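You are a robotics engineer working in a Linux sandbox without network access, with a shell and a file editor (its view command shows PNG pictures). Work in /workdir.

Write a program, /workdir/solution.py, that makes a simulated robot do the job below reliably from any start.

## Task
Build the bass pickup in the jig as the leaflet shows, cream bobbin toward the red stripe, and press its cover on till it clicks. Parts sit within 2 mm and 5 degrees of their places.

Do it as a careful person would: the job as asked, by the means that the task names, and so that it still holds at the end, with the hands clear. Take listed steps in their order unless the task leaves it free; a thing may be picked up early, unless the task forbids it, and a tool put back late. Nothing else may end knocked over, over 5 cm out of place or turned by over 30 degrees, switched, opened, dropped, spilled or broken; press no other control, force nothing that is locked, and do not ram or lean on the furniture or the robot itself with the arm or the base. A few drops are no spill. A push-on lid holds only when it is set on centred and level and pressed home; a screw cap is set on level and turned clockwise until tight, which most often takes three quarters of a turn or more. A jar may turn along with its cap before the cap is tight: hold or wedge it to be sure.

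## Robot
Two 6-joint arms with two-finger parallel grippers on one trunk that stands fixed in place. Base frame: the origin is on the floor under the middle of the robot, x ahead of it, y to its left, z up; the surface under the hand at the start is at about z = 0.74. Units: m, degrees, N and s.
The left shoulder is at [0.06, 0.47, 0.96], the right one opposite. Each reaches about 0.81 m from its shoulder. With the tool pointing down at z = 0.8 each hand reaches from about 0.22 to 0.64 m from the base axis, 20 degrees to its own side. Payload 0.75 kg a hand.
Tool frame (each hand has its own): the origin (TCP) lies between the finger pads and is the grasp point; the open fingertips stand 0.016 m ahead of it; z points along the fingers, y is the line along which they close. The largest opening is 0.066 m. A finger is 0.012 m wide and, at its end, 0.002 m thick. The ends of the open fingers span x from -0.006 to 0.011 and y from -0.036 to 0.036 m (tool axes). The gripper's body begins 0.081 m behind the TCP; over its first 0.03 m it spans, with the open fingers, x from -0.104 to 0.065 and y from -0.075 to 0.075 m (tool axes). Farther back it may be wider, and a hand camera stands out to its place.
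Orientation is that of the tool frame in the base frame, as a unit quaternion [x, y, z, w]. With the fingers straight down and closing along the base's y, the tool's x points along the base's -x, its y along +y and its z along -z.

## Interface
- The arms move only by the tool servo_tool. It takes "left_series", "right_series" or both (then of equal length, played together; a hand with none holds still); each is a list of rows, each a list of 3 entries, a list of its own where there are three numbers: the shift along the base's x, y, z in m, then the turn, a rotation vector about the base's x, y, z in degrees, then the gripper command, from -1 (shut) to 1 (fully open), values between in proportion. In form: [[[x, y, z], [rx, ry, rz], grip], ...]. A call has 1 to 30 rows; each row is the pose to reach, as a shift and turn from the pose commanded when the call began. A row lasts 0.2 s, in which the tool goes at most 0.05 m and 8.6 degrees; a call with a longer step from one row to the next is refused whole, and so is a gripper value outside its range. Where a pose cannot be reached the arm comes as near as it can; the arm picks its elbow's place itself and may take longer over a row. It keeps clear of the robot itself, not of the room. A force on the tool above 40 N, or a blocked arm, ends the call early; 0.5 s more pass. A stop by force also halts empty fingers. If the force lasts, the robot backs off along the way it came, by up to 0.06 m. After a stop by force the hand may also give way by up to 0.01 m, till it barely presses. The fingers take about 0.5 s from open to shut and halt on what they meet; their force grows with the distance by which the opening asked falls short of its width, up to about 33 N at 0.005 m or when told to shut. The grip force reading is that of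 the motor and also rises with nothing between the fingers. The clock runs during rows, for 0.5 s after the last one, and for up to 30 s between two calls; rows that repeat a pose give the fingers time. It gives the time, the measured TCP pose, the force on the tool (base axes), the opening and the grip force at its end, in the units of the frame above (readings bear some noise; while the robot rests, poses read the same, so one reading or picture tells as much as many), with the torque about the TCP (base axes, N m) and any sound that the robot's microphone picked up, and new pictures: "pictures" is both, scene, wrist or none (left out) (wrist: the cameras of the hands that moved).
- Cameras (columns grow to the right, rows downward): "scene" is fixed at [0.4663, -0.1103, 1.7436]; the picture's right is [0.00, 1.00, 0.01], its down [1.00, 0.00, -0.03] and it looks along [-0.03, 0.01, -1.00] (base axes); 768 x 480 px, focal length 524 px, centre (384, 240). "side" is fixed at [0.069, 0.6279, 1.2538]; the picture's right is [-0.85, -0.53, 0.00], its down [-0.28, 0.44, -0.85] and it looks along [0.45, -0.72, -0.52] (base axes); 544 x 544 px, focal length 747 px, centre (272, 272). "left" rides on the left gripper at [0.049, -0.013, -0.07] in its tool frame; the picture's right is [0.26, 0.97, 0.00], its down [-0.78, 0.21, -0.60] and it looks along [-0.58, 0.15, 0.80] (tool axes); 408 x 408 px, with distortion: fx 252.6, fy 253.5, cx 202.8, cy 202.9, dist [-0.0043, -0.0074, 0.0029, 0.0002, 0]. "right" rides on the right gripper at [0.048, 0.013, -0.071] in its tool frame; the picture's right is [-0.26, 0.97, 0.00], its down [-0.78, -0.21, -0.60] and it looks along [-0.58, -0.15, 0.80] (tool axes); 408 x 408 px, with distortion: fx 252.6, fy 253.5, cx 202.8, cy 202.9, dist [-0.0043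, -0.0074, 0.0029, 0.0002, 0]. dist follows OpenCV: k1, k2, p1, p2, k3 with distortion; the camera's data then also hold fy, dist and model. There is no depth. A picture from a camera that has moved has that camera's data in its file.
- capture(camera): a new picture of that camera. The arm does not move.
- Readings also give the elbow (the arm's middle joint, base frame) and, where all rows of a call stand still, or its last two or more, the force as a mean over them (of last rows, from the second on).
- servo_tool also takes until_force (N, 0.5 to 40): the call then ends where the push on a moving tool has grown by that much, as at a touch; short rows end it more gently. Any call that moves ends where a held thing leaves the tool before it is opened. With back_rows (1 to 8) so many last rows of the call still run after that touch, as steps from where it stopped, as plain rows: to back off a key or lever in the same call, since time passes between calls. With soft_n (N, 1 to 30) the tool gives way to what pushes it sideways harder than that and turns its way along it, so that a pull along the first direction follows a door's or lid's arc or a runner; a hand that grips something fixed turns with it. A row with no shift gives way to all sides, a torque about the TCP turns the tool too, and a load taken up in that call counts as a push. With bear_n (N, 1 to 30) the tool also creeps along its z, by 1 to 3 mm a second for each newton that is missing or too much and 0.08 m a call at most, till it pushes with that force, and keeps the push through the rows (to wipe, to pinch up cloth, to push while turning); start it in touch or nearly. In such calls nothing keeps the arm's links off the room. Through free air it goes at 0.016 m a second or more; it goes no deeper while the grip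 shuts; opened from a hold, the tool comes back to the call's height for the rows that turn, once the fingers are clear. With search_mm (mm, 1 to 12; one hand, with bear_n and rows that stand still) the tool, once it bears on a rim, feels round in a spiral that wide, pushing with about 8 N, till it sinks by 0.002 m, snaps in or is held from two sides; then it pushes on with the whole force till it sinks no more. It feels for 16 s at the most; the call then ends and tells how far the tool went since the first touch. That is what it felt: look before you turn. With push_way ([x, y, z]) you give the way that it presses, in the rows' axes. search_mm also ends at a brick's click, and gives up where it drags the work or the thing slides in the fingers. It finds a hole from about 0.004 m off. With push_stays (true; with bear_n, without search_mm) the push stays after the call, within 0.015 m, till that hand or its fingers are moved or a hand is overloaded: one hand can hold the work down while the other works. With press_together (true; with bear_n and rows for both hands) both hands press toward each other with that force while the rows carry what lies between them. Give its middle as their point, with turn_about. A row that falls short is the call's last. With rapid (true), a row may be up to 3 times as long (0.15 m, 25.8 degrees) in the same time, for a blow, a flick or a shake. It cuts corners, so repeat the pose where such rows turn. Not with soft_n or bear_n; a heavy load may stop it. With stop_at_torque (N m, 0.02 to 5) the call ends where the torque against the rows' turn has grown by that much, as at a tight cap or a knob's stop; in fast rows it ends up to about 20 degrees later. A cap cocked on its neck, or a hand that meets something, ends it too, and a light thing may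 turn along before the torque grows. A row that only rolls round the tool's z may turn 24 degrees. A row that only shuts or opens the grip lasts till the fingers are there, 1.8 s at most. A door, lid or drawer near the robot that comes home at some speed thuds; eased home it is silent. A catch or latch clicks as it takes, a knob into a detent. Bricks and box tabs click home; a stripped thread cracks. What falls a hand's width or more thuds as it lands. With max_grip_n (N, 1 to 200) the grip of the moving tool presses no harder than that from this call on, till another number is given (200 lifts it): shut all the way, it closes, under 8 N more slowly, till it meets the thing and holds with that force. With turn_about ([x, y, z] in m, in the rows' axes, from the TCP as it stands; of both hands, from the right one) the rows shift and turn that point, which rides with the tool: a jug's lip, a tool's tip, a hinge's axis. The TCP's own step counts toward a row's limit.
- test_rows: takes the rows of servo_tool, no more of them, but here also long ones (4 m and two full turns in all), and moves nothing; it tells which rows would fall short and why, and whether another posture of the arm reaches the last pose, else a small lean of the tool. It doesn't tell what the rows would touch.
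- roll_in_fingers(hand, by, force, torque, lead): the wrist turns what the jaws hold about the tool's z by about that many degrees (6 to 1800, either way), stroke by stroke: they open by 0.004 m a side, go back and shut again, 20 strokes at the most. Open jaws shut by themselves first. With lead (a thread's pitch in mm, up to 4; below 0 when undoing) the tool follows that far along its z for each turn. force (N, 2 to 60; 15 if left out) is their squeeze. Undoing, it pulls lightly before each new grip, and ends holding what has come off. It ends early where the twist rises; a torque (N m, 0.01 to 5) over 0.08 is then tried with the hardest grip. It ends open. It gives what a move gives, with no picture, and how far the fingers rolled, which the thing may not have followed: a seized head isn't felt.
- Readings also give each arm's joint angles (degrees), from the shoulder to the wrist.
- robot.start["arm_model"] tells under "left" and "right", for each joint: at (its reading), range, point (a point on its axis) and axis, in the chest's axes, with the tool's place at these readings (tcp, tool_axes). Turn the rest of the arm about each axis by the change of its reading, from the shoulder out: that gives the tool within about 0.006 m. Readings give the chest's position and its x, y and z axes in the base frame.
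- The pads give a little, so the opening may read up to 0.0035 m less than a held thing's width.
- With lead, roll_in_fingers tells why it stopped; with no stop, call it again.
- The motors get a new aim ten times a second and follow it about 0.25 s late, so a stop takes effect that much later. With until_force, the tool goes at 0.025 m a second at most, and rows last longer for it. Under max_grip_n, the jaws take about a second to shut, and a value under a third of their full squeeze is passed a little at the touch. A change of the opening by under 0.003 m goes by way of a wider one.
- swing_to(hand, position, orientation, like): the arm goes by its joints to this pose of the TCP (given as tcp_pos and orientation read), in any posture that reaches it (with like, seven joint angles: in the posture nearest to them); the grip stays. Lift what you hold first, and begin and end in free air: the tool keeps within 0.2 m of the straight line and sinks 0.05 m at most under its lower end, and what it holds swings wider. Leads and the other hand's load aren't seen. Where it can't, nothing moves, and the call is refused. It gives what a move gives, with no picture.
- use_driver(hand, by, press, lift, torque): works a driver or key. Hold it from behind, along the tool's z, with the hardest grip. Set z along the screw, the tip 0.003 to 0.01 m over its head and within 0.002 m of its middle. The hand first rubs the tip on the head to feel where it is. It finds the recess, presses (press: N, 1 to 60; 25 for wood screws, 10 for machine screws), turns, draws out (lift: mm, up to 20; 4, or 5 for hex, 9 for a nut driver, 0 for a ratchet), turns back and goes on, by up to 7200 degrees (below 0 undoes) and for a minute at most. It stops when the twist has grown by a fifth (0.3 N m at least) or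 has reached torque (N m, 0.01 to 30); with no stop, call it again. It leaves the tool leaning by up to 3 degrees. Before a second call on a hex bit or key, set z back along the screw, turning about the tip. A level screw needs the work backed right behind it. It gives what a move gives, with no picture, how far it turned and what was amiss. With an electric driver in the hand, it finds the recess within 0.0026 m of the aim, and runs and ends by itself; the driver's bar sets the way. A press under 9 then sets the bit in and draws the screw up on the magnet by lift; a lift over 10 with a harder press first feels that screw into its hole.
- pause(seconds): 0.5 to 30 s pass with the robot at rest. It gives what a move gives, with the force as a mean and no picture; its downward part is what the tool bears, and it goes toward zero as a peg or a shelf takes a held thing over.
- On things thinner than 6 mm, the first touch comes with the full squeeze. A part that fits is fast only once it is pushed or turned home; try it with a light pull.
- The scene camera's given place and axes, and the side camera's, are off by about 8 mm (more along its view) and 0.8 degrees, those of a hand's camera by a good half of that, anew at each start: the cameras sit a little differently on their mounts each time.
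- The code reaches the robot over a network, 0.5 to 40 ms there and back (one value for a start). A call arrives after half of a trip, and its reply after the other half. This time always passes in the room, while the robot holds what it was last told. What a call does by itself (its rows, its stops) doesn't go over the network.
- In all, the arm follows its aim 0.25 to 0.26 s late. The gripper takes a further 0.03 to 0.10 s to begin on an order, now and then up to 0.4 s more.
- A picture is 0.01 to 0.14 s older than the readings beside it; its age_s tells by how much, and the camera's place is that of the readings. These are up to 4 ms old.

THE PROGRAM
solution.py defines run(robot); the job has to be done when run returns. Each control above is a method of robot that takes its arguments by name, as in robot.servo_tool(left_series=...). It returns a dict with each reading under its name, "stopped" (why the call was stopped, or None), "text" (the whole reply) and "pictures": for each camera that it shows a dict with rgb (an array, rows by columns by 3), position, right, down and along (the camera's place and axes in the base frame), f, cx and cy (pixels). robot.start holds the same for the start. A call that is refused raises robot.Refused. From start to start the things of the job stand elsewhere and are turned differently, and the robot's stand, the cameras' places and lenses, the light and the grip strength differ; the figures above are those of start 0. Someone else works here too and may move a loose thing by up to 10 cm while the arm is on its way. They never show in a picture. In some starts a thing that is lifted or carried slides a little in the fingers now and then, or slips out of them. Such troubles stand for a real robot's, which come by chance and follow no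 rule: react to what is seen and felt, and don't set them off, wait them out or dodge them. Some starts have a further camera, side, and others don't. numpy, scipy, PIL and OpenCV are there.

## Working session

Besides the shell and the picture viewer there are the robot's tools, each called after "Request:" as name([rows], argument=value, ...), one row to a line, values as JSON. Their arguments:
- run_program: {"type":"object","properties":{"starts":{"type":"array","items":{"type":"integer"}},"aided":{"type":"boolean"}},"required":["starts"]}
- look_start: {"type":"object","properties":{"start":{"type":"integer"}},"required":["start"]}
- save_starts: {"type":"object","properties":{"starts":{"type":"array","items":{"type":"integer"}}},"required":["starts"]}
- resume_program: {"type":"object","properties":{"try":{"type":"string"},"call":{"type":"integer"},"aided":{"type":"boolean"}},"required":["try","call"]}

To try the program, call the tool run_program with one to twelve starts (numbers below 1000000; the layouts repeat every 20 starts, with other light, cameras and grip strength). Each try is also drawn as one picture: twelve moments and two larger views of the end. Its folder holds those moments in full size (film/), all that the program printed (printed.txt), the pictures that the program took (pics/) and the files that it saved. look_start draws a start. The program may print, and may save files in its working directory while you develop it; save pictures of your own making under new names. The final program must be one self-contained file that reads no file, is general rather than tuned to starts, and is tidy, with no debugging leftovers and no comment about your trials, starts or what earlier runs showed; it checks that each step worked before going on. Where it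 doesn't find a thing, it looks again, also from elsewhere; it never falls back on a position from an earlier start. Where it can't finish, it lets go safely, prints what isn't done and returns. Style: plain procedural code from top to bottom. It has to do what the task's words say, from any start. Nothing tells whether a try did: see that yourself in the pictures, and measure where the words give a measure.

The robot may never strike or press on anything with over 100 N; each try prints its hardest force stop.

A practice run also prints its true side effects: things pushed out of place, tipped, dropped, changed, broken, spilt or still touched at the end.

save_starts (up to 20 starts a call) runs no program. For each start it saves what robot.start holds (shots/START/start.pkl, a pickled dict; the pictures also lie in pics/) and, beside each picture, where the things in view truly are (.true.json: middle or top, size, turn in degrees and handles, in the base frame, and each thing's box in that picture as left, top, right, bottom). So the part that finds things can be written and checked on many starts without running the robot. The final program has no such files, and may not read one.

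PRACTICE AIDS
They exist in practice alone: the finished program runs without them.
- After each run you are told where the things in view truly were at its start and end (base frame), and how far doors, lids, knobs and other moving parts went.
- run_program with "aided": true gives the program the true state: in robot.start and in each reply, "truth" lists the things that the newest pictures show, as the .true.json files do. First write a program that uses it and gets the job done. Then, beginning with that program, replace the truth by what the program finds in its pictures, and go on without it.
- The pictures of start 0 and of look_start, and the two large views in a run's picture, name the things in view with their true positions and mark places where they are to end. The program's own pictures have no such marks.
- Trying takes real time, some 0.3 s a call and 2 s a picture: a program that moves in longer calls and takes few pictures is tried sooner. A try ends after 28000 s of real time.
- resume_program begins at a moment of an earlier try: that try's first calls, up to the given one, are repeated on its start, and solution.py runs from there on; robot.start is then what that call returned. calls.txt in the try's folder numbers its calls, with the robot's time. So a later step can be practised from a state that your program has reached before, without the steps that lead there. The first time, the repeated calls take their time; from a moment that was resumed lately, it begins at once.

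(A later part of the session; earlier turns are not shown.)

```bash
cd /workdir && cat src/d_vision.py src/e_survey.py
```

```text
# ---------------------------------------------------------------- fitting edge models to pictures

def make_view(picture):
    """A picture made ready for measuring. Edges are measured in linear light, where blur doesn't shift them."""
    rgb = np.asarray(picture["rgb"], np.float32)
    image, light = (cv2.GaussianBlur(layer, (0, 0), 0.7) for layer in (rgb, 255 * (rgb / 255) ** 2.2))
    return SimpleNamespace(lens=picture, image=image, light=light, hidden=np.zeros(rgb.shape[:2], np.uint8))


def pixels(view, points):
    """Where points, given in the camera's frame, show in the picture."""
    lens = view.lens
    depth = np.maximum(points[..., 2], 1.0)
    x, y = points[..., 0] / depth, points[..., 1] / depth
    if lens.get("dist") is not None:
        k1, k2, p1, p2, k3 = lens["dist"]
        r = np.minimum(x * x + y * y, 3)
        s = 1 + r * (k1 + r * (k2 + r * k3))
        x, y = (x * s + 2 * p1 * x * y + p2 * (r + 2 * x * x),
                y * s + p1 * (r + 2 * y * y) + 2 * p2 * x * y)
    return np.stack([lens["f"] * x + lens["cx"], lens.get("fy", lens["f"]) * y + lens["cy"]], -1) - 0.5


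def sample(image, uv):
    grid = uv.astype(np.float32)
    return cv2.remap(image, grid, None, cv2.INTER_LINEAR, borderMode=cv2.BORDER_REPLICATE)


def in_sight(view, uv):
    rows, columns = view.hidden.shape
    u, v = np.rint(uv[..., 0]).astype(int), np.rint(uv[..., 1]).astype(int)
    inside = (u > 3) & (u < columns - 4) & (v > 3) & (v < rows - 4)
    return inside & (view.hidden[v * inside, u * inside] == 0)


def behind(view, hulls, margin=4):
    """The view with all hidden that these convex bodies (corners in the camera's frame) cover."""
    hidden = view.hidden.copy()
    for corners in hulls:
        outline = cv2.convexHull(np.rint(np.clip(pixels(view, corners), -9000, 9000)).astype(np.int32))
        cv2.fillConvexPoly(hidden, outline, 1)
        cv2.polylines(hidden, [outline], True, 1, 2 * margin)
    return SimpleNamespace(**{**vars(view), "hidden": hidden})


def showing_edges(shape, M):
    """The edge samples of a shape that show, at pose M in the camera's frame."""
    edges, eye = shape.edges, inv(M)[:3, 3]
    if shape.round:
        facing = spin(2, np.degrees(np.arctan2(eye[1], eye[0])))
        edges = np.c_[apply(facing, edges[:, :3]), apply(facing, edges[:, 3:6]), edges[:, 6:]]
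        edges = edges[(edges[:, 5] == 0) | (norm(eye[:2]) > 2 * shape.size[0])]
    ray = eye - edges[:, :3]
    slope = (ray[:, 0] * edges[:, 4] - ray[:, 1] * edges[:, 3]) / np.maximum(ray[:, 2], 1)
    return edges[(slope >= edges[:, 9]) & (slope < edges[:, 10])]


def edge_pixels(view, edges, M):
    """The samples' places in the picture and their outward normals."""
    uv = pixels(view, apply(M, edges[:, :3]))
    along = pixels(view, apply(M, edges[:, :3] + 0.1 * edges[:, 3:6])) - uv
    return uv, np.c_[-along[:, 1], along[:, 0]] / (norm(along, axis=1)[:, None] + 1e-9)


def seek_edges(view, edges, M, reach):
    """Looks across each sample for a step of its tone: where, which way, whether seen, whether found."""
    uv, normal = edge_pixels(view, edges, M)
    steps = np.arange(-reach - 1, reach + 1.01, 0.5)
    across = uv[:, None] + steps[None, :, None] * normal[:, None]
    along = np.c_[-normal[:, 1], normal[:, 0]][:, None]
    profile = sum(sample(view.light, across + k * along) for k in (-1.5, -0.5, 0.5, 1.5)) / 4
    level = cv2.blur(profile, (13, 1), borderType=cv2.BORDER_REPLICATE)[:, 1:-1] + 6
    each, offset = np.arange(len(uv)), np.zeros(len(uv))
    for window in (reach, 1.0):
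        fall = ((profile[:, :-2] - profile[:, 2:]) / level * edges[:, None, 6:9]).sum(2)
        before, at, after = fall[:, :-2], fall[:, 1:-1], fall[:, 2:]
        peaks = at * (at >= before) * (at > after)
        best = each, np.argmax(peaks * np.exp(-0.5 * ((steps[2:-2] - offset[:, None]) / window) ** 2), 1)
        offset = steps[2:-2][best[1]] + 0.25 * (before - after)[best] / np.minimum((before - 2 * at + after)[best], -1e-9)
        level = np.broadcast_to(level, profile[:, 2:].shape)[each, best[1] + 1][:, None]
    seen = in_sight(view, uv)
    found = seen & (peaks[best] > 0.045)
    return uv + (offset * found)[:, None] * normal, normal, seen, found


def pixel_slopes(view, points, normal, M):
    """How far the points move along their normals for each small shift and turn of the shape."""
    motions = [np.tile(axis, (len(points), 1)) for axis in np.eye(3)]
    motions += [np.radians(np.cross(axis, points)) for axis in np.eye(3)]
    change = pixels(view, apply(M, points + 0.01 * np.array(motions))) - pixels(view, apply(M, points))
    return (change * normal).sum(2).T / 0.01


def fit(view, shape, guess, doubt, reaches=(6, 4, 2.5, 2.5)):
    """Fits a shape's pose in the camera's frame. Doubt is how far off the guess may be, in its own axes."""
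    prior = np.diag(1 / np.square(doubt)) if np.ndim(doubt) == 1 else inv(doubt)
    six = np.zeros(6)
    result = SimpleNamespace(pose=guess, seen=0, found=0, share=0.0, weight=np.zeros((6, 6)))
    for reach in reaches:
        edges = showing_edges(shape, result.pose)
        spots, normal, seen, found = seek_edges(view, edges, result.pose, reach)
        points, spots, normal = edges[found, :3], spots[found], normal[found]
        slopes = pixel_slopes(view, points, normal, result.pose)
        for spread in (reach, reach / 2, reach / 4, reach / 5, reach / 5):
            miss = ((spots - pixels(view, apply(result.pose, points))) * normal).sum(1)
            weighted = slopes.T / (1 + (miss / spread) ** 2) ** 2 / EDGE_NOISE ** 2
            result.weight = weighted @ slopes
            six = six + np.linalg.solve(result.weight + prior, weighted @ miss - prior @ six)
            result.pose = guess @ from_six(six)
        result.seen, result.found = seen.sum(), (abs(miss) < 0.8).sum()
        result.share = result.found / (result.seen + 3)
    return result


def sweep(view, shape, guess, radius, yaws=(0,)):
    """The pose, in the plane of the guess and within the radius, at which the edges match best."""
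    blurred = cv2.GaussianBlur(np.log(view.image + 25), (0, 0), 1.3)
    usable = np.pad(1 - view.hidden[1:-1, 1:-1], 1)[..., None]
    rise_u, rise_v = (cv2.Sobel(blurred, -1, a, 1 - a) / 8 * usable for a in (1, 0))
    ticks = np.linspace(-radius, radius, 2 * min(int(radius * view.lens["f"] / norm(guess[:3, 3]) / 2), 30) + 3)
    offsets = np.array([(x, y, 0) for x in ticks for y in ticks])
    best, best_score = guess, -np.inf
    for yaw in yaws:
        M = guess @ spin(2, yaw)
        edges = showing_edges(shape, M)
        normal = edge_pixels(view, edges, M)[1]
        uv = pixels(view, apply(M, offsets[:, None] + edges[:, :3]))
        rise = ((sample(rise_u, uv) * normal[:, :1] + sample(rise_v, uv) * normal[:, 1:]) * edges[:, 6:9]).sum(2)
        score = np.tanh(-rise / 0.05).mean(1)
        if score.max() > best_score:
            best, best_score = M @ shift(*offsets[score.argmax()]), score.max()
    return best


# ---------------------------------------------------------------- finding things anywhere on the table

MAP_STEP = 2.0
MAP = np.stack(np.meshgrid(np.arange(230, 750, MAP_STEP), np.arange(-580, 540, MAP_STEP), indexing="ij"), -1)

# Ranges of (brightness, green over red, blue over green), as logarithms against the table's colour.
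COLOURS = {
    "table": ((-0.9, -0.07, -0.09), (0.25, 0.08, 0.09)),
    "wood": ((0.15, -0.03, -0.3), (0.8, 0.16, -0.06)),
    "red": ((-1.2, -2.0, -0.3), (0.4, -0.5, 0.6)),
    "green": ((-1.2, 0.55, -0.3), (0.1, 1.2, 0.1)),
    "grey": ((-1.6, 0.14, 0.1), (-0.1, 0.4, 0.45)),
    "white": ((0.3, 0.12, 0.06), (1.4, 0.4, 0.4)),
    "cream": ((0.5, 0.15, -0.08), (1.3, 0.35, 0.12)),
    "metal": ((0.15, 0.12, 0.1), (1.5, 0.45, 0.45)),
    "paper": ((0.2, 0.08, -0.05), (1.5, 0.45, 0.45)),
}


def top_view(views, height):
    """The views blended into a map from above, true at this height over the table, and what of it is in sight."""
    total, weights = np.zeros((*MAP.shape[:2], 3)), np.zeros(MAP.shape[:2])
    for view in views:
        aside = norm(MAP - view.pose[:2, 3], axis=2) / (view.pose[2, 3] - TABLE)
        uv = np.zeros(MAP.shape)
        uv[aside < 1.3] = pixels(view, apply(inv(view.pose), np.insert(MAP[aside < 1.3], 2, TABLE + height, 1)))
        seen = in_sight(view, uv)
        logs = np.log(sample(view.image, uv) + 10)
        brown = seen & (abs(logs[..., 0] - logs[..., 1] - 0.3) < 0.15) & (MAP[..., 0] > 280)
        if brown.sum() > 300:
            weight = seen * np.exp(-(aside / 0.55) ** 2)
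            total += (logs - np.median(logs[brown], 0)) * weight[..., None]
            weights += weight
    logs = total / (weights[..., None] + 1e-9)
    return np.dstack([logs.mean(2), logs[..., 1] - logs[..., 0], logs[..., 2] - logs[..., 1]]), weights > 0


def colour_map(top, colour):
    (low, high), (tones, seen) = COLOURS[colour], top
    beyond = np.maximum(np.maximum(low - tones, tones - high), 0) / (0.2, 0.07, 0.07)
    return (np.clip(1 - norm(beyond, axis=2), 0, 1) * seen).astype(np.float32)


def outside(points, M, x, y, length, width):
    """How far points of the plane lie outside a rectangle; negative within it."""
    local = (points - M[:2, 3]) @ spin(2, yaw_of(M))[:2, :2] - (x, y)
    return np.maximum(abs(local[..., 0]) - length / 2, abs(local[..., 1]) - width / 2)


def peaks_of(scores, count, spacing):
    scores, found = scores.copy(), []
    for _ in range(count):
        index = np.unravel_index(scores.argmax(), scores.shape)
        found.append((index, scores[index]))
        scores[norm(MAP - MAP[index], axis=2) < spacing] = -9
    return found


def patch_scores(shade, yaws, x, y, length, width, rim):
    """For each yaw and place: how far the shade fills a rectangle, or its rim, and not what is around it."""
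    ticks = np.arange(-int(length * 0.3 + y / 2) - 6, int(length * 0.3 + y / 2) + 7) * MAP_STEP
    grid, scores = np.stack(np.meshgrid(ticks, ticks, indexing="ij"), -1), []
    for yaw in yaws:
        depth = outside(grid, spin(2, yaw), x, y, length, width)
        depth = np.maximum(depth, -rim - depth) if rim else depth
        within, around = depth < 0, (depth > 2.5) & (depth < 9)
        scores.append(cv2.filter2D(shade, -1, (within / within.sum() - 1.5 * around / around.sum()).astype(np.float32)))
    return np.array(scores)


def confirm(views, shape, pose):
    """The share of a shape's edges that the clearest views show near a pose, and the pose set right by them."""
    def clearness(view):
        M = inv(view.pose) @ pose
        return in_sight(view, pixels(view, apply(M, shape.edges[:, :3]))).mean() ** 2 / norm(M[:3, 3])

    shares = []
    for view in sorted(views, key=clearness, reverse=True)[:3]:
        doubt = (1, 1, 0.1, 0.1, 0.1, 0.5) if shares else (3, 3, 0.1, 0.1, 0.1, 4)
        match = fit(view, shape, inv(view.pose) @ pose, doubt, (4, 3, 2))
        if not shares or match.seen > len(shape.edges) / 4:
            pose = pose if shares else view.pose @ match.pose
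            shares.append(match.share)
    return np.mean(shares), pose


def spot_parts(views, kind, free):
    """The best places for a kind of thing, by its colours and edges, in the free part of the map."""
    shape, spotted = SHAPES[kind], []
    yaws = np.arange(0, 360, 6) if kind == "jig" else np.arange(0, 180, 3 if kind == "spacer" else 5)
    for floor in (0, RAIL_TOP) if kind in ("base plate", "ferrite bar", "spacer") else (0,):
        top = top_view(views, floor + shape.size[2])
        scores = np.mean([patch_scores(colour_map(top, colour), yaws, *patch) for colour, *patch in shape.patches], 0)
        for index, score in peaks_of(scores.max(0) * free, 3, 22):
            if score > 0.15:
                share, pose = confirm(views, shape, flat(*MAP[index], TABLE + floor, yaws[scores[:, index[0], index[1]].argmax()]))
                spotted.append(SimpleNamespace(kind=kind, shape=shape, pose=pose, state="loose", score=(score + share) / 2))
    return spotted


def spot_poles(views, kind, free):
    """The best places for standing and lying poles of a metal, by their gleam and edges, in the free part of the map."""
    spotted = []
    for shape, yaws in ((SHAPES[kind], [0]), (SHAPES["lying " + kind], np.arange(0, 180, 15))):
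        tones, seen = top = top_view(views, shape.size[2] - 1)
        bare = colour_map(top, "table")[..., None] * free[..., None]
        tones = tones - cv2.blur(tones * bare, (21, 21)) / (cv2.blur(bare, (21, 21))[..., None] + 0.01)
        gleam = tones[..., 0] + np.clip(tones[..., 1], -1, 0.2) + np.clip(-0.7 * tones[..., 2], 0, 0.4)
        shade = (np.clip(gleam / 0.3, 0, 1) * np.where(free, 1, 0.15) * seen).astype(np.float32)
        scores = patch_scores(shade, yaws, 0, 0, shape.size[0] - 3, 6, 0)
        for index, score in peaks_of(scores.max(0) * free, 18, 11):
            if (cv2.blur(tones, (5, 5))[index][2] < 0) == (kind == "gold pole"):
                share, pose = confirm(views, shape, flat(*MAP[index], TABLE, yaws[scores[:, index[0], index[1]].argmax()]))
                spotted.append(SimpleNamespace(kind=kind, shape=shape, pose=pose, state="loose", score=(score + share) / 2))
    return spotted


def longest_run(row):
    """Where, in y, the longest run of set cells in a row of the map begins and ends."""
    bounds = np.flatnonzero(np.diff(np.r_[0, row, 0])).reshape(-1, 2)
    return MAP[0, 0, 1] + MAP_STEP * max(bounds, key=np.ptp, default=np.zeros(2))


def spot_surroundings(views):
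    """The map's cells where parts can lie, the table's sides, and the standing leaflet's foot (x, both ends' y)."""
    top = top_view(views, 0)
    x, y = MAP[..., 0], MAP[..., 1]
    sides = longest_run(((colour_map(top, "table") > 0.7) & (x > 290) & (x < 590)).sum(0) > 12)
    paper = cv2.blur(colour_map(top, "paper"), (7, 1)) > 0.4
    rows = [row for row in range(len(x)) if x[row, 0] > 540 and np.ptp(longest_run(paper[row])) > 250]
    foot, low, high = (x[rows[0], 0] - 3, *longest_run(paper[rows[0]:rows[0] + 8].any(0))) if rows else (x.max(), *sides)
    flare = 0.4 * np.maximum(x - foot, 0)
    ground = (x > 250) & (y > sides[0] + 6) & (y < 500) & ~((x > foot - 6) & (y > low - flare) & (y < high + flare))
    return ground, sides, (foot, low, high)
```

```bash
cd /workdir && cat src/f_motion.py src/g_look.py
```

```text
# ---------------------------------------------------------------- moving the arms

cell = SimpleNamespace()

DOWN = spin(1, 180)
TIP = np.array([3.5, 0.0, 15.9])
WIDE = 66.0
TRAVEL_HEIGHT = TABLE + 85

# A joint rests while its command leads it by REST_LEAD, give or take its SLACK.
REST_LEAD = np.array([0.0, -1.15, -0.4, 0.0, 0.0, 0.0])
SLACK = np.array([0.14, 1.15, 0.55, 0.16, 0.29, 0.22])


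class Trouble(Exception):
    """A step went wrong."""


def make_arm(hand):
    mount = {"right": (48.0, 12.8, -70.7, -25.63, -33.39, 100.81), "left": (48.0, -12.7, -71.6, -31.12, -23.96, 72.44)}
    return SimpleNamespace(hand=hand, mount=from_six(mount[hand]), offsets=np.zeros(6), base=np.zeros(3),
                           bias=np.zeros(6), sank=0.0, opening=WIDE, command=None, in_step=False, parked=False,
                           held=None, hold=None)


def true_pose(arm, joints):
    return shift(*arm.base) @ link_frames(arm.hand, joints + arm.offsets)[-1]


def read_joints(arm, tool):
    """What the joints read when the tool truly is at this pose."""
    return joints_for(arm.hand, shift(*-arm.base) @ tool) - arm.offsets


def tip_of(tool):
    return apply(tool, TIP)


def note_reply(reply):
    cell.reply = reply
    for arm in cell.arms.values():
        read = shift(*np.array(reply[arm.hand + "_tcp_pos"]) * 1000)
        read[:3, :3] = Rotation.from_quat(reply[arm.hand + "_orientation"]).as_matrix()
        arm.joints = joints_for(arm.hand, read)
        arm.tool = true_pose(arm, arm.joints)
        arm.width = reply[arm.hand + "_width"] * 1000
    dbg_reply(reply)  #DBG


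def lose_step(arm):
    """The robot's own command is no longer known: take it to be where the arm would rest."""
    arm.command, arm.in_step = link_frames(arm.hand, arm.joints + REST_LEAD)[-1], False


def play(arm, poses, **options):
    """Commands these poses (as the motors count), with rows between where a step is too long."""
    rows = [arm.command]
    for pose in poses:
        last, way = rows[-1], gap(pose, rows[-1])
        count = int(max(norm(way[:3]) / 48, norm(way[3:]) / 8.3)) + 1
        rows += [moved(last, way * (i + 1) / count) for i in range(count)]
    for first in range(1, len(rows), 20):
        ways = [gap(row, arm.command) for row in rows[first:first + 20]]
        series = [[(way[:3] / 1000).tolist(), way[3:].tolist(), float(arm.opening / 33 - 1)] for way in ways]
        arm.command = rows[first:first + 20][-1]
        note_reply(cell.robot.servo_tool(**{arm.hand + "_series": series}, **options))
        if cell.reply["stopped"] or "out of reach" in cell.reply["text"]:
            lose_step(arm)
            raise Trouble(f"the {arm.hand} arm stopped: {cell.reply['stopped'] or 'out of reach'}")


def set_opening(arm, opening, **options):
    arm.opening = min(opening, WIDE)
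    play(arm, [arm.command], **options)


def regain_step(arm):
    """An absolute move, in free air, after which the robot's command is known again."""
    try:
        note_reply(cell.robot.swing_to(hand=arm.hand, position=(arm.command[:3, 3] / 1000).tolist(),
                                       orientation=Rotation.from_matrix(arm.command[:3, :3]).as_quat().tolist(),
                                       like=list(cell.reply[arm.hand + "_joint angles"])))
        arm.in_step = True
    except cell.robot.Refused:
        arm.in_step = False
        dbg_print("swing refused")  #DBG


def glide(arm, stops, pace=40.0):
    """Goes through true tool poses without feedback, each joint led by its slack."""
    poses, joints, height = [], arm.joints, tip_of(arm.tool)[2]
    arm.bias *= 0.5
    for stop in stops:
        way = read_joints(arm, stop) - joints
        span = gap(stop, true_pose(arm, joints))
        count = int(max(norm(span[:3]) / pace, norm(span[3:]) / 7, abs(way).max() / 9)) + 1
        lead = REST_LEAD + arm.bias + SLACK * np.clip(way / 0.2, -1, 1)
        for share in np.arange(1, count + 1) / count:
            between = joints + share * way
            dip = height + share * (tip_of(stop)[2] - height) - tip_of(true_pose(arm, between))[2]
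            poses.append(shift(z=max(dip, 0)) @ link_frames(arm.hand, between + lead)[-1])
        joints, height = joints + way, tip_of(stop)[2]
    play(arm, poses)


def raised(tool, height=TRAVEL_HEIGHT):
    return shift(z=max(height - tip_of(tool)[2], 0)) @ tool


def travel(arm, goal):
    """Up, across and down to a pose, with the other arm out of the way."""
    for other in cell.arms.values():
        if other is not arm:
            park(other)
    arm.parked = False
    cross(arm, goal)


def cross(arm, goal):
    stops = [raised(arm.tool)] if tip_of(arm.tool)[2] < TRAVEL_HEIGHT - 10 else []
    if not arm.in_step:
        glide(arm, stops)
        regain_step(arm)
        stops = []
    if tip_of(goal)[2] < TRAVEL_HEIGHT - 10:
        stops.append(raised(goal))
    glide(arm, stops + [goal])


def park(arm):
    if not arm.parked:
        side = SIDE[arm.hand]
        cross(arm, flat(255, -400 * side, TABLE + 240, 0) @ DOWN)
        arm.parked = True


def tip_slopes(arm):
    """How the fingertips shift and turn for a degree of each joint."""
    frames = link_frames(arm.hand, arm.joints + arm.offsets)
    axes = [frame[:3, axis] for frame, axis in zip(frames, JOINT_AXES)]
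    return np.array([np.r_[np.radians(np.cross(axis, tip_of(frames[-1]) - frame[:3, 3])), axis]
                     for frame, axis in zip(frames, axes)]).T


def tip_error(arm, goal):
    return gap(goal @ shift(*TIP), arm.tool @ shift(*TIP))


def steer(arm, goal, push=0.6):
    """One step of feedback toward a true tool pose. The shoulder bears down by push degrees at most.

    The shoulder and elbow stick too much for small corrections, so the other joints make those.
    """
    step = read_joints(arm, goal) - arm.joints
    active = np.array([True, not -0.1 < step[1] < 0.02, abs(step[2]) > 0.25, True, True, True])
    if abs(step).max() < 2:
        weights = np.array([1, 1, 0.3, 0.5, 0.5, 0.7])
        slopes, error = tip_slopes(arm) * weights[:, None] * active, tip_error(arm, goal) * weights
        step = np.linalg.solve(slopes.T @ slopes + 0.01 * np.eye(6), slopes.T @ error)
    lead = REST_LEAD + arm.bias + SLACK * np.clip(step / 0.08, -1, 1) + step
    lead[1] = min(lead[1] + 0.45 * (not active[1]), push + max(arm.sank, 0))
    before = arm.joints
    play(arm, [link_frames(arm.hand, before + lead)[-1]])
    arm.sank = arm.joints[1] - before[1]
    arm.bias = np.clip(arm.bias + 0.6 * np.clip(before + step - arm.joints, -0.3, 0.3), -1.0, 1.0)
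    dbg_steer(arm, goal, step, lead, before)  #DBG
    return tip_error(arm, goal)


def sideways(error, half_length):
    return np.hypot(norm(error[:2]), np.radians(error[5]) * half_length)


def settle(arm, goal, within, half_length=10.0, tries=10):
    """Steers in free air till the fingertips, and the ends of what they hold, are this near."""
    error = tip_error(arm, goal)
    for _ in range(tries):
        if sideways(error, half_length) < within and abs(error[2]) < max(2 * within, 0.8) and norm(error[3:5]) < 1 + within:
            return True
        error = steer(arm, goal, push=3.0)
    return False


# ---------------------------------------------------------------- looking and calibrating

COUNTS = {"jig": 1, "holder": 1, "cover": 1, "base plate": 1, "rack": 1, "cream bobbin": 1, "spacer": 2,
          "ferrite bar": 1, "black bobbin": 1, "silver pole": 5, "gold pole": 5}
OVERVIEW_POSTURES = ((40, 25, 85, -40, 80, -90), (20, 35, 65, 10, 110, -5), (0, 35, 70, 25, 105, 20),
                     (30, 40, 55, 35, 100, 40), (20, 40, 55, 40, 75, 75), (25, 10, 105, 40, 55, 85))


def things_of(kind):
    return [thing for thing in cell.things if thing.kind == kind]


def hull_of(thing):
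    return apply(thing.pose, box_corners(0, 0, *thing.shape.size))


def posed(view):
    """The view from where the calibration puts it, with the fingers masked."""
    arm = view.arm
    view.pose, view.hidden = true_pose(arm, view.joints) @ arm.mount, 0 * view.hidden
    return behind(view, [apply(inv(arm.mount), hull) for hull in finger_hulls(view.width)])


def hand_view(arm):
    """A picture by the hand's camera, taken once the arm is at rest."""
    note_reply(cell.robot.pause(seconds=0.5))
    view = make_view(cell.robot.capture(camera=arm.hand)["pictures"][arm.hand])
    dbg_count()  #DBG
    view.arm, view.joints, view.width = arm, arm.joints, arm.width
    return posed(view)


def strain(hand, tool):
    """How awkward a tool pose is for an arm; infinite where it can't be reached."""
    joints = joints_for(hand, tool) - cell.arms[hand].offsets
    if (joints < JOINT_LOW).any() or (joints > JOINT_HIGH).any():
        return np.inf
    return max(50 - joints[2], 0) ** 2 / 150 + max(30 - joints[4], 0) ** 2 / 100


def vantages(arm, point, distance):
    """Reachable tool poses from which the hand's camera looks at a point, the steepest first."""
    poses = []
    for lean in (35, 20, 5):
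        for yaw in range(-120, 121, 20):
            tool = spin(2, yaw) @ spin(1, lean) @ DOWN
            tool = shift(*point - apply(tool @ arm.mount, (0, -0.2 * distance, distance))) @ tool
            if strain(arm.hand, tool) < 2 and tip_of(tool)[2] > TRAVEL_HEIGHT and leaflet_room(tool) > 30:
                poses.append(tool)
    return poses


def survey(view_sets, kinds):
    """Finds anew the loose things of these kinds. The views of a set agree well enough to be blended."""
    cell.things = [thing for thing in cell.things if thing.state != "loose" or thing.kind not in kinds]
    for kind in kinds:
        free, is_pole = cell.ground.copy(), SHAPES[kind].round
        for thing in cell.things:
            if thing.state != "held" and (is_pole or thing.kind != "rack"):
                free &= outside(MAP, thing.pose, 0, 0, *thing.shape.size[:2]) > (3 if is_pole else 8)
        spotted = [thing for views in view_sets if len(things_of(kind)) < COUNTS[kind]
                   for thing in (spot_poles if is_pole else spot_parts)(views, kind, free)]
        for thing in sorted(spotted, key=lambda thing: -thing.score):
            alone = all(outside(thing.pose[:2, 3], other.pose, 0, 0, *other.shape.size[:2]) > 9 for other in things_of(kind))
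            if thing.score > 0.35 and alone and len(things_of(kind)) < COUNTS[kind]:
                cell.things.append(thing)
    dbg_survey(view_sets)  #DBG


def overviews():
    views = []
    for arm in sorted(cell.arms.values(), key=lambda arm: arm.parked):
        side, arm.opening = SIDE[arm.hand], WIDE
        for joints in OVERVIEW_POSTURES:
            travel(arm, link_frames(arm.hand, np.multiply(joints, (side, 1, 1, side, 1, side)))[-1])
            views.append(hand_view(arm))
    return views


def find_fingers(arm, views):
    """Sets the camera's place on the hand by the open fingers' outline."""
    fingers, mounts = finger_shape(WIDE), []
    for view in views:
        view.hidden[:] = 0
        guesses = [sweep(view, fingers, inv(arm.mount) @ shift(z=z), 12) for z in (-10, -5, 0, 5, 10)]
        match = max((fit(view, fingers, guess, (6, 6, 6, 0.6, 0.6, 0.6), (10, 6, 4, 2.5)) for guess in guesses),
                    key=lambda match: match.found)
        dbg_fit("fingers", view, [(fingers, match.pose)], match)  #DBG
        if match.share > 0.6:
            mounts.append(to_six(inv(match.pose)))
    if not mounts:
        raise Trouble(f"the {arm.hand} hand's camera doesn't show the fingers")
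    arm.mount = from_six(np.median(mounts, 0))


def sight_marks(views, marks, radius):
    """Each mark that a view shows well, as (view, mark, its pose in the camera's frame, the root of its weight)."""
    sightings = []
    for view in map(posed, views):
        for mark in marks:
            guess = inv(view.pose) @ mark.pose
            if in_sight(view, pixels(view, apply(guess, mark.shape.edges[:, :3]))).mean() < 0.6 or norm(guess[:3, 3]) > 430:
                continue
            guess = sweep(view, mark.shape, guess, radius, np.linspace(-radius, radius, 7) / 6)
            match = fit(view, mark.shape, guess, (20, 20, 20, 6, 6, 6), (8, 6, 4, 3, 2.5, 2))
            dbg_fit("cal", view, [(mark.shape, match.pose)], match)  #DBG
            if match.share > 0.75 and match.found > 75:
                spread = inv(match.weight) + np.diag(np.square([0.2, 0.2, 0.2, 0.05, 0.05, 0.05]))
                sightings.append((view, mark, match.pose, np.linalg.cholesky(inv(spread)).T))
    return sightings


def solve_calibration(sightings, marks):
    """Fits both arms' joint offsets, and the marks' places, to all that the hands' cameras saw of the marks."""
    arms = list(cell.arms.values())
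    places = [flat(*mark.pose[:2, 3], TABLE, yaw_of(mark.pose)) for mark in marks]
    doubt = np.r_[[0.7, 0.4, 0.4, 3, 3, 3, 7, 4, 3] * len(arms), [30, 30, 5] * len(marks)]

    def misses(values):
        for arm, own in zip(arms, values[:18].reshape(2, 9)):
            arm.offsets, arm.base = own[:6], own[6:]
        for mark, place, (x, y, yaw) in zip(marks, places, values[18:].reshape(-1, 3)):
            mark.pose = place @ flat(x, y, 0, yaw)
        return np.concatenate([values / doubt] + [
            root @ to_six(inv(true_pose(view.arm, view.joints) @ view.arm.mount @ seen) @ mark.pose)
            for view, mark, seen, root in sightings])

    values = np.zeros(len(doubt))
    for loss in ("soft_l1", "cauchy"):
        values = least_squares(misses, values, loss=loss, f_scale=3.0, x_scale=doubt, ftol=1e-4).x
    misses(values)
    for arm in arms:
        arm.tool = true_pose(arm, arm.joints)


def close_views(arm, marks, views):
    """Views of the marks from postures as unlike as can be."""
    used, taken = [view.joints for view in views if view.arm is arm], []
    for mark in marks * 2:
        poses = vantages(arm, mark.pose[:3, 3], 190) or vantages(arm, mark.pose[:3, 3], 280)
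        if poses:
            travel(arm, max(poses, key=lambda tool: norm((joints_for(arm.hand, tool) - used) * (1, 2, 1, 1, 1.5, 0.4), axis=1).min()))
            used.append(arm.joints)
            taken.append(hand_view(arm))
    return taken


def calibrate():
    """Calibrates both arms on the large things that lie flat on the table. Gives the views that it took."""
    views = overviews()
    for arm in cell.arms.values():
        find_fingers(arm, [view for view in views if view.arm is arm])
    survey([[posed(view)] for view in views], ("jig", "holder", "cover"))
    marks = list(cell.things)
    solve_calibration(sight_marks(views, marks, 55), marks)
    cell.ground, cell.sides, cell.leaflet = spot_surroundings([posed(view) for view in views])
    for arm in sorted(cell.arms.values(), key=lambda arm: arm.parked):
        views += close_views(arm, marks, views)
    sightings = sight_marks(views, marks, 15)
    solve_calibration(sightings, marks)
    dbg_cal(sightings, marks)  #DBG
    for arm in cell.arms.values():
        if sum(sighting[0].arm is arm for sighting in sightings) < 3:
            raise Trouble(f"the {arm.hand} arm couldn't be calibrated")
    for mark in things_of("jig") + things_of("holder"):
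        mark.state = "fixed"
    return [posed(view) for view in views]


def joined(things, frame, view=None):
    """One shape of all these things' edges, in a frame; with a view, less what each later thing hides."""
    edges = []
    for i, thing in enumerate(things):
        own, M = thing.shape.edges, inv(frame) @ thing.pose
        if view is not None:
            rest = behind(view, [apply(inv(view.pose), hull_of(later)) for later in things[i + 1:]], 1)
            own = own[in_sight(rest, pixels(view, apply(inv(view.pose) @ thing.pose, own[:, :3])))]
        if not thing.shape.round:
            edges.append(np.c_[apply(M, own[:, :3]), own[:, 3:6] @ M[:3, :3].T, own[:, 6:]])
    return make_shape((0, 0, 0), edges, [])
```

```bash
cd /workdir && cat src/h_plan.py src/i_handle.py src/j_main.py build.py dbg.py
```

```text
# ---------------------------------------------------------------- choosing grasps

BODY = np.array([(x, y, z) for x in np.linspace(-108, 70, 10) for y in np.linspace(-78, 78, 9) for z in (-76, -130)]
                + [(x, y, z) for x, z in ((68, -55), (82, -75)) for y in (-38, -19, 0, 19, 38)])


def finger_points(opening):
    return np.array([(3.5 + across * (5 + 0.28 * back) - 0.08 * back, side * (opening / 2 + y), 15.9 - back)
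                     for back in (0, 3, 6, 10, 15, 20, 27, 35, 45, 60) for across in (-1, -0.5, 0, 0.5, 1)
                     for y in (0.1 * back, 2 + 0.43 * back) for side in (1, -1)])


def leaflet_room(tool):
    x, y, z = apply(tool, np.vstack([BODY, TIP])).T
    foot, low, high = cell.leaflet
    return np.maximum.reduce([0.58 * (z - TABLE) - 0.81 * (x - foot), low - y, y - high]).min()


def room(tool, opening, thing):
    """The least distance from the hand to all that it must not touch."""
    fingers, body = apply(tool, finger_points(opening)), apply(tool, BODY) - (0, 0, 3)
    beside = np.maximum(body[:, 2] - TABLE - 70, np.minimum(body[:, 1] - cell.sides[0], cell.sides[1] + 120 - body[:, 1]) + 30)
    least = min(leaflet_room(tool) - 4, body[:, 2].min() - TABLE, beside.min())
    points = np.vstack([fingers, body[body[:, 2] < TABLE + 60]])
    for other in cell.things:
        if other is not thing and other.state in ("loose", "fixed") and norm(gap(other.pose, tool)[:2]) < 300:
            for x, y, length, width, height in other.shape.solids:
                local = apply(inv(other.pose), points) - (x, y, 0)
                least = min(least, np.maximum(np.max(abs(local[:, :2]) - (length / 2, width / 2), 1),
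                                              local[:, 2] - height + 3).min())
    return least


def reach_opening(thing):
    return min(thing.shape.size[1] + 9, WIDE)


def make_grasp(thing, turn, lean, along=0.0, roll=0.0):
    """The tool's pose in the thing's frame. Lean lifts the camera over the thing; roll is about its length."""
    height = thing.shape.grip_height + 5 * abs(np.sin(np.radians(lean)))
    if roll:
        height = thing.shape.size[2] / 2
    return shift(along, 0, height) @ spin(2, turn) @ spin(0, roll) @ spin(1, lean) @ DOWN @ shift(*-TIP)


def grasps_of(thing):
    """All the ways to hold a thing, each as (cost, grasp)."""
    if thing.shape.round:
        return [(abs(lean - 10) / 15, make_grasp(thing, turn, lean))
                for turn in range(0, 360, 15) for lean in (-15, 0, 10, 20, 27, 33, 38)]
    return [(abs(lean - 12) / 12 + abs(along) / 8, make_grasp(thing, turn, lean, along))
            for turn in (0, 180) for lean in (-20, -10, 0, 6, 12, 18, 24, 29, 34) for along in (0, -10, 10, -20, 20)]


def grasp_cost(arm, thing, pose, grasp):
    tool = pose @ grasp
    cost = max(strain(arm.hand, tool), strain(arm.hand, raised(tool)))
    if cost < np.inf:
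        clear = room(tool, reach_opening(thing), thing)
        cost += 6 / clear if clear > 1 else np.inf
    return cost


def ends_either_way(thing, goal):
    return [goal @ spin(2, turn) for turn in range(0, 360, 15 if thing.shape.round else 180)]


def best_carry(thing, start, goal):
    """The cheapest way to take a thing from one pose to another in one grasp: (cost, arm, grasp, goal)."""
    best = (np.inf, None, None, None)
    for arm in cell.arms.values():
        for cost, grasp in sorted(grasps_of(thing), key=lambda entry: entry[0]):
            if cost < best[0]:
                cost += grasp_cost(arm, thing, start, grasp)
            for end in ends_either_way(thing, goal) if cost < best[0] else []:
                if cost + strain(arm.hand, end @ grasp) < best[0]:
                    best = min(best, (cost + grasp_cost(arm, thing, end, grasp), arm, grasp, end), key=lambda way: way[0])
    return best


def resting_places(thing):
    """Free places on the table that both arms reach, the roomiest first."""
    places, (length, width, _) = [], thing.shape.size
    rim = np.array([(x, y, 0) for x in np.linspace(-length / 2, length / 2, 9) for y in (-width / 2, width / 2)])
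    for x in range(290, 470, 10):
        for y in range(-160, 161, 10):
            for yaw in (0,) if thing.shape.round else range(0, 180, 30):
                place = flat(x, y, TABLE, yaw)
                clear = min(outside(apply(place, rim)[:, :2], other.pose, 0, 0, *other.shape.size[:2]).min()
                            for other in cell.things if other is not thing)
                farthest = max(norm(place[:2, 3] - shoulder(hand)[:2]) for hand in SIDE)
                if clear > 8:
                    places.append((40 / min(clear, 45) + max(farthest - 560, 0) / 25, place))
    return [place for _, place in sorted(places, key=lambda entry: entry[0])]


def plan_carry(thing, goal):
    """The next carry toward a goal, straight there or to a resting place: (arm, grasp, where to, whether final)."""
    cost, arm, grasp, end = best_carry(thing, thing.pose, goal)
    best, tried = (cost, arm, grasp, end, True), []
    for place in resting_places(thing) if cost > 12 else []:
        if len(tried) < (6 if best[0] < np.inf else 30) and all(norm(gap(place, other)) > 25 for other in tried):
            tried.append(place)
            cost, arm, grasp, end = best_carry(thing, thing.pose, place)
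            if cost + 5 < best[0]:
                best = min(best, (cost + 5 + best_carry(thing, place, goal)[0], arm, grasp, end, False), key=lambda way: way[0])
    if best[0] == np.inf:
        raise Trouble(f"no hand can get at the {thing.kind}")
    dbg_print("plan", thing.kind, round(best[0], 1), best[1].hand, to_six(best[2] @ DOWN).round(), to_six(best[3]).round(), best[4])  #DBG
    return best[1:]


# ---------------------------------------------------------------- picking and placing

SQUEEZE = 15.0


def built():
    return things_of("jig") + cell.built


def locate(view, thing, radius=12.0, rises=(0,)):
    """Measures a loose thing near where it's thought to be; tells whether it is there."""
    shape = thing.shape
    if shape.size[0] < 30:
        guess, yaws = inv(view.pose) @ thing.pose, (0,) if shape.round else (-14, -7, 0, 7, 14)
        match = fit(view, shape, sweep(view, shape, guess, radius, yaws), (3, 3, 0.2, 0.01, 0.01, 6), (4, 2.5, 2.5))
    else:
        guesses = [sweep(view, shape, inv(view.pose) @ shift(z=z) @ thing.pose, radius, (-6, -3, 0, 3, 6)) for z in rises]
        doubt = (4, 4, 5, 8 if thing.kind == "base plate" else 0.3, 8, 4)
        match = max((fit(view, shape, guess, doubt, (8, 5, 3, 2.5, 2)) for guess in guesses), key=lambda match: match.found)
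    dbg_fit("locate " + thing.kind, view, [(shape, match.pose)], match, [to_six(inv(thing.pose) @ view.pose @ match.pose), (view.pose @ match.pose)[2] * (57.3, 57.3, 1, 1)])  #DBG
    if match.share > 0.5:
        thing.pose = view.pose @ match.pose
    return match.share > 0.5


def look_at(point):
    """A view of a point from close by, by the hand that is better placed."""
    for distance in (170, 220, 290):
        options = [(tilt_of(tool @ arm.mount @ DOWN) + norm(joints_for(arm.hand, tool)[[3, 5]]) / 8 + 15 * arm.parked, arm, tool)
                   for arm in cell.arms.values() for tool in vantages(arm, point, distance)]
        if options:
            _, arm, tool = min(options, key=lambda option: option[0])
            arm.opening = WIDE
            travel(arm, tool)
            return hand_view(arm)
    raise Trouble("a place is out of sight")


def inspect(thing):
    if not locate(look_at(thing.pose[:3, 3]), thing, 15, (0, -7, 7, -14, 14)):
        raise Trouble(f"the {thing.kind} isn't where it was")


def track_jig(arm, view):
    """Sets the jig's pose, with all that is built in it, to what this view shows."""
    jig = built()[0]
    if arm.held:
        view = behind(view, [apply(inv(arm.mount) @ arm.hold, box_corners(0, 0, *arm.held.shape.size))], 3)
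    whole = joined(built(), jig.pose, view)
    match = fit(view, whole, sweep(view, whole, inv(view.pose) @ jig.pose, 4), (2, 2, 0.7, 0.25, 0.25, 0.7), (5, 3, 2, 2))
    change = view.pose @ match.pose @ inv(jig.pose)
    dbg_fit("jig", view, [(whole, match.pose)], match, to_six(inv(jig.pose) @ change @ jig.pose))  #DBG
    if match.found > 25:
        for thing in built():
            thing.pose = change @ thing.pose


def pick(arm, thing, grasp):
    arm.opening = WIDE
    travel(arm, shift(z=40) @ thing.pose @ grasp)
    if not locate(hand_view(arm), thing):
        raise Trouble(f"the {thing.kind} isn't where it was")
    goal = thing.pose @ grasp
    arm.opening = reach_opening(thing)
    glide(arm, [shift(z=thing.shape.size[2] - thing.shape.grip_height + 6) @ goal], 10)
    settle(arm, shift(z=thing.shape.size[2] - thing.shape.grip_height + 2) @ goal, 1.5)
    if not locate(hand_view(arm), thing, 3):
        raise Trouble(f"the {thing.kind} isn't where it was")
    goal = thing.pose @ grasp
    glide(arm, [shift(z=2) @ goal], 4)
    settle(arm, goal, 0.6, tries=6)
    set_opening(arm, 0, max_grip_n=SQUEEZE)
    arm.hold = inv(arm.tool) @ thing.pose
    arm.held, thing.state = thing, "held"
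    dbg_print("gripped", arm.width, cell.reply[arm.hand + "_grasp_force"], to_six(grasp @ arm.hold))  #DBG
    glide(arm, [shift(z=10) @ arm.tool], 5)


def check_hold(arm, view):
    """Measures how the held thing sits in the fingers."""
    thing = arm.held
    doubt = (1.5, 0.7, 1, 2, 3, 1.5) if not thing.shape.round else (1, 1, 0.5, 2, 2, 0.01)
    match = fit(view, thing.shape, inv(arm.mount) @ arm.hold, doubt, (8, 5, 3, 2.5))
    dbg_fit("hold " + thing.kind, view, [(thing.shape, match.pose)], match, to_six(inv(arm.hold) @ arm.mount @ match.pose))  #DBG
    arm.hold = arm.mount @ match.pose


def insert(arm, goal, depth):
    """Lowers the held thing by depth to where the tool is at goal, feeling about where it catches."""
    half, blocked = arm.held.shape.size[0] / 2, 0
    settle(arm, shift(z=depth + 1.2) @ goal, 0.25, half, 10)
    height = -tip_error(arm, goal)[2]
    for _ in range(40):
        radius, angle = 0.35 * np.sqrt(max(blocked - 1, 0)), 2.4 * blocked
        aim = shift(radius * np.cos(angle), radius * np.sin(angle), max(height - 1.5, -1.5)) @ goal
        steer(arm, aim)
        last, height = height, -tip_error(arm, goal)[2]
        blocked = blocked + 1 if last - height < 0.3 else 0
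        if height < -0.8 or (height < 1.2 and blocked > 1):
            return True
    return False


def let_go(arm):
    thing = arm.held
    thing.pose, thing.state, arm.held = arm.tool @ arm.hold, "loose", None
    set_opening(arm, thing.shape.size[1] + 6)
    glide(arm, [shift(z=12) @ arm.tool], 5)


def seat(arm, place, depth):
    """Sets the held thing into its place, given in the jig's frame."""
    thing, jig = arm.held, built()[0]
    travel(arm, shift(z=depth + 25) @ jig.pose @ place @ inv(arm.hold))
    for height in (depth + 3, None):
        view = hand_view(arm)
        check_hold(arm, view)
        track_jig(arm, view)
        if height:
            glide(arm, [shift(z=height + 3) @ jig.pose @ place @ inv(arm.hold)], 6)
            settle(arm, shift(z=height) @ jig.pose @ place @ inv(arm.hold), 1.0)
    dbg_print("insert", insert(arm, jig.pose @ place @ inv(arm.hold), depth))
    view = hand_view(arm)  #DBG
    check_hold(arm, view)  #DBG
    track_jig(arm, view)  #DBG
    let_go(arm)
    arm.opening = WIDE
    glide(arm, [shift(z=35) @ arm.tool])
    view = hand_view(arm)
    track_jig(arm, behind(view, [apply(inv(view.pose), hull_of(thing))]))
    match = fit(view, thing.shape, inv(view.pose) @ jig.pose @ place, (2, 2, 2, 2, 2, 2))
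    off = to_six(inv(jig.pose @ place) @ view.pose @ match.pose)
    dbg_fit("seated " + thing.kind, view, [(thing.shape, match.pose)], match, off)  #DBG
    match = fit(view, thing.shape, inv(view.pose) @ jig.pose @ place, (2, 2, 0.05, 0.05, 0.05, 2))
    thing.pose, thing.state = view.pose @ match.pose, "built"
    cell.built.append(thing)


def set_down(arm, place):
    goal = place @ inv(arm.hold)
    travel(arm, shift(z=25) @ goal)
    glide(arm, [shift(z=4) @ goal], 6)
    settle(arm, shift(z=-0.5) @ goal, 0.5, tries=4)
    let_go(arm)


def bring(thing, base, offset, depth):
    jig = built()[0]
    for _ in range(3):
        dbg_mark(thing.kind)  #DBG
        if not thing.shape.round:
            inspect(thing)
        arm, grasp, end, final = plan_carry(thing, base.pose @ offset)
        place = inv(jig.pose) @ end
        pick(arm, thing, grasp)
        if final:
            return seat(arm, place, depth)
        set_down(arm, end)


# ---------------------------------------------------------------- the job

def prepare():
    views = calibrate()
    cell.ground, cell.sides, cell.leaflet = spot_surroundings(views)
    survey([views], COUNTS)


def run(robot):
    vars(cell).update(robot=robot, arms={hand: make_arm(hand) for hand in ("left", "right")}, things=[], built=[],
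                      ground=MAP[..., 0] < 640, sides=(-450, 300), leaflet=(585, -1000, 1000))
    note_reply(robot.start)
    for arm in cell.arms.values():
        lose_step(arm)
    if not dbg_resume():  #DBG
        prepare()
    steps = [("base plate", "jig", shift(z=JIG_TOP), 4.6), ("ferrite bar", "base plate", shift(z=1.6), 6),
             ("spacer", "base plate", shift(0, -18.2, 1.6), 6), ("spacer", "base plate", shift(0, 18.2, 1.6), 6),
             ("black bobbin", "base plate", shift(0, -11.3, 7.6), 8), ("cream bobbin", "base plate", shift(0, 11.3, 7.6), 8)]
    steps += [("silver pole", "black bobbin", shift(17 * i, 0, -6), 18.5) for i in range(-2, 3)]
    for kind, base, offset, depth in steps[len(cell.built):DBG_STEPS]:
        loose = [thing for thing in things_of(kind) if thing.state == "loose"]
        bring(min(loose, key=lambda thing: thing.pose[1, 3]), things_of(base)[0], offset, depth)
import glob,sys,base64,zlib,re
from common import rdir
# build.py final | build.py STEPS [run start call]
src=''.join(open(f).read() for f in sorted(glob.glob('/workdir/src/*.py')))
if sys.argv[1]=='final':
    src=''.join(l for l in src.splitlines(True) if not l.rstrip().endswith('#DBG')).rstrip()+'\n';assert 'dbg' not in src.lower()
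else:
    st,call='',0
    if len(sys.argv)>2:
        call=int(sys.argv[4]);st=base64.b64encode(zlib.compress(open(rdir(int(sys.argv[2]),sys.argv[3])+f'/state{call}.pkl','rb').read())).decode()
    src+=open('/workdir/dbg.py').read()+f'DBG_STEPS={sys.argv[1]}\nDBG_CALL={call}\nDBG_STATE="{st}"\n'
compile(src,'solution.py','exec');open('/workdir/solution.py','w').write(src)

# ---- development only
import pickle, traceback, time, base64, zlib
np.set_printoptions(suppress=True, linewidth=220, precision=2)
_D = SimpleNamespace(calls=-1, log=open('log.txt', 'w'), n=0, views=[], truth=None, steer=[])
def dbg_print(*a):
    print(f"[{_D.calls} t{cell.reply['time']:.0f}]", *a, file=_D.log, flush=True)
def dbg_count():
    _D.calls += 1
def dbg_reply(r):
    _D.calls += 1
    if r.get('truth'): _D.truth = r['truth']
    extra = [l for l in r['text'].split('\n') if not l.startswith(('time', 'left', 'right', 'chest', 'picture'))] if _D.calls else []
    if extra or r.get('stopped'): dbg_print('TEXT', r.get('stopped'), [e[:200] for e in extra][:4])
def dbg_steer(arm, goal, step, lead, before):
    _D.steer.append((_D.calls, arm.hand, step, lead, before, arm.joints, tip_error(arm, goal), arm.bias, cell.reply[arm.hand + '_wrist_force']))
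    dbg_print('  st', tip_error(arm, goal), 'z%.1f' % (tip_of(arm.tool)[2] - TABLE), 'lead', lead[1:3], 'F', cell.reply[arm.hand + '_wrist_force'], 'w', arm.width)
def dbg_fit(tag, view, items, match, off=''):
    _D.n += 1
    dbg_print(f'#{_D.n}', tag, f'{match.found}/{match.seen}', off)
    _D.views.append((_D.n, tag, view.lens, view.pose, np.packbits(view.hidden), [(s.edges.astype(np.float32), s.size, s.round, M) for s, M in items], (_D.truth, getattr(view, 'joints', None), view.arm.hand, {k: v for k, v in cell.reply.items() if k not in ('pictures', 'truth', 'text')})))
def dbg_survey(sets):
    for v in sum(sets, []): dbg_fit('survey', v, [(t.shape, inv(v.pose) @ t.pose) for t in cell.things], SimpleNamespace(found=0, seen=0))
    dbg_print('survey', *[f'{t.kind[:6]}({t.pose[0,3]:.0f},{t.pose[1,3]:.0f},{yaw_of(t.pose):.0f}):{t.score:.2f}' for t in cell.things if t.state == 'loose'])
def dbg_cal(sightings, marks):
    for arm in cell.arms.values(): dbg_print('cal', arm.hand, arm.offsets, arm.base, to_six(inv(make_arm(arm.hand).mount) @ arm.mount))
    R = np.array([to_six(inv(true_pose(v.arm, v.joints) @ v.arm.mount @ s) @ m.pose) for v, m, s, r in sightings])
    dbg_print('cal resid', len(R), abs(R).max(0), R.std(0), [to_six(m.pose)[[0, 1, 5]] for m in marks])
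def dbg_mark(tag):
    dbg_print('MARK', tag)
    pickle.dump({k: v for k, v in vars(cell).items() if k not in ('robot', 'reply')}, open(f'state{_D.calls}.pkl', 'wb'))
def dbg_resume():
    if not DBG_STATE or cell.reply['time'] < 1: return False
    vars(cell).update(pickle.loads(zlib.decompress(base64.b64decode(DBG_STATE))))
    for t in cell.things: t.shape = SHAPES[t.kind]
    for a in cell.arms.values():
        for k, v in vars(make_arm(a.hand)).items(): vars(a).setdefault(k, v)
    note_reply(cell.reply); _D.calls = DBG_CALL
    return True
_run = run
def run(robot):
    try: _run(robot)
    except Exception: dbg_print(traceback.format_exc()); print(traceback.format_exc()[-400:])
    dbg_mark('end')
    pickle.dump(_D.views, open('views.pkl', 'wb')); pickle.dump(_D.steer, open('steer.pkl', 'wb'))
```

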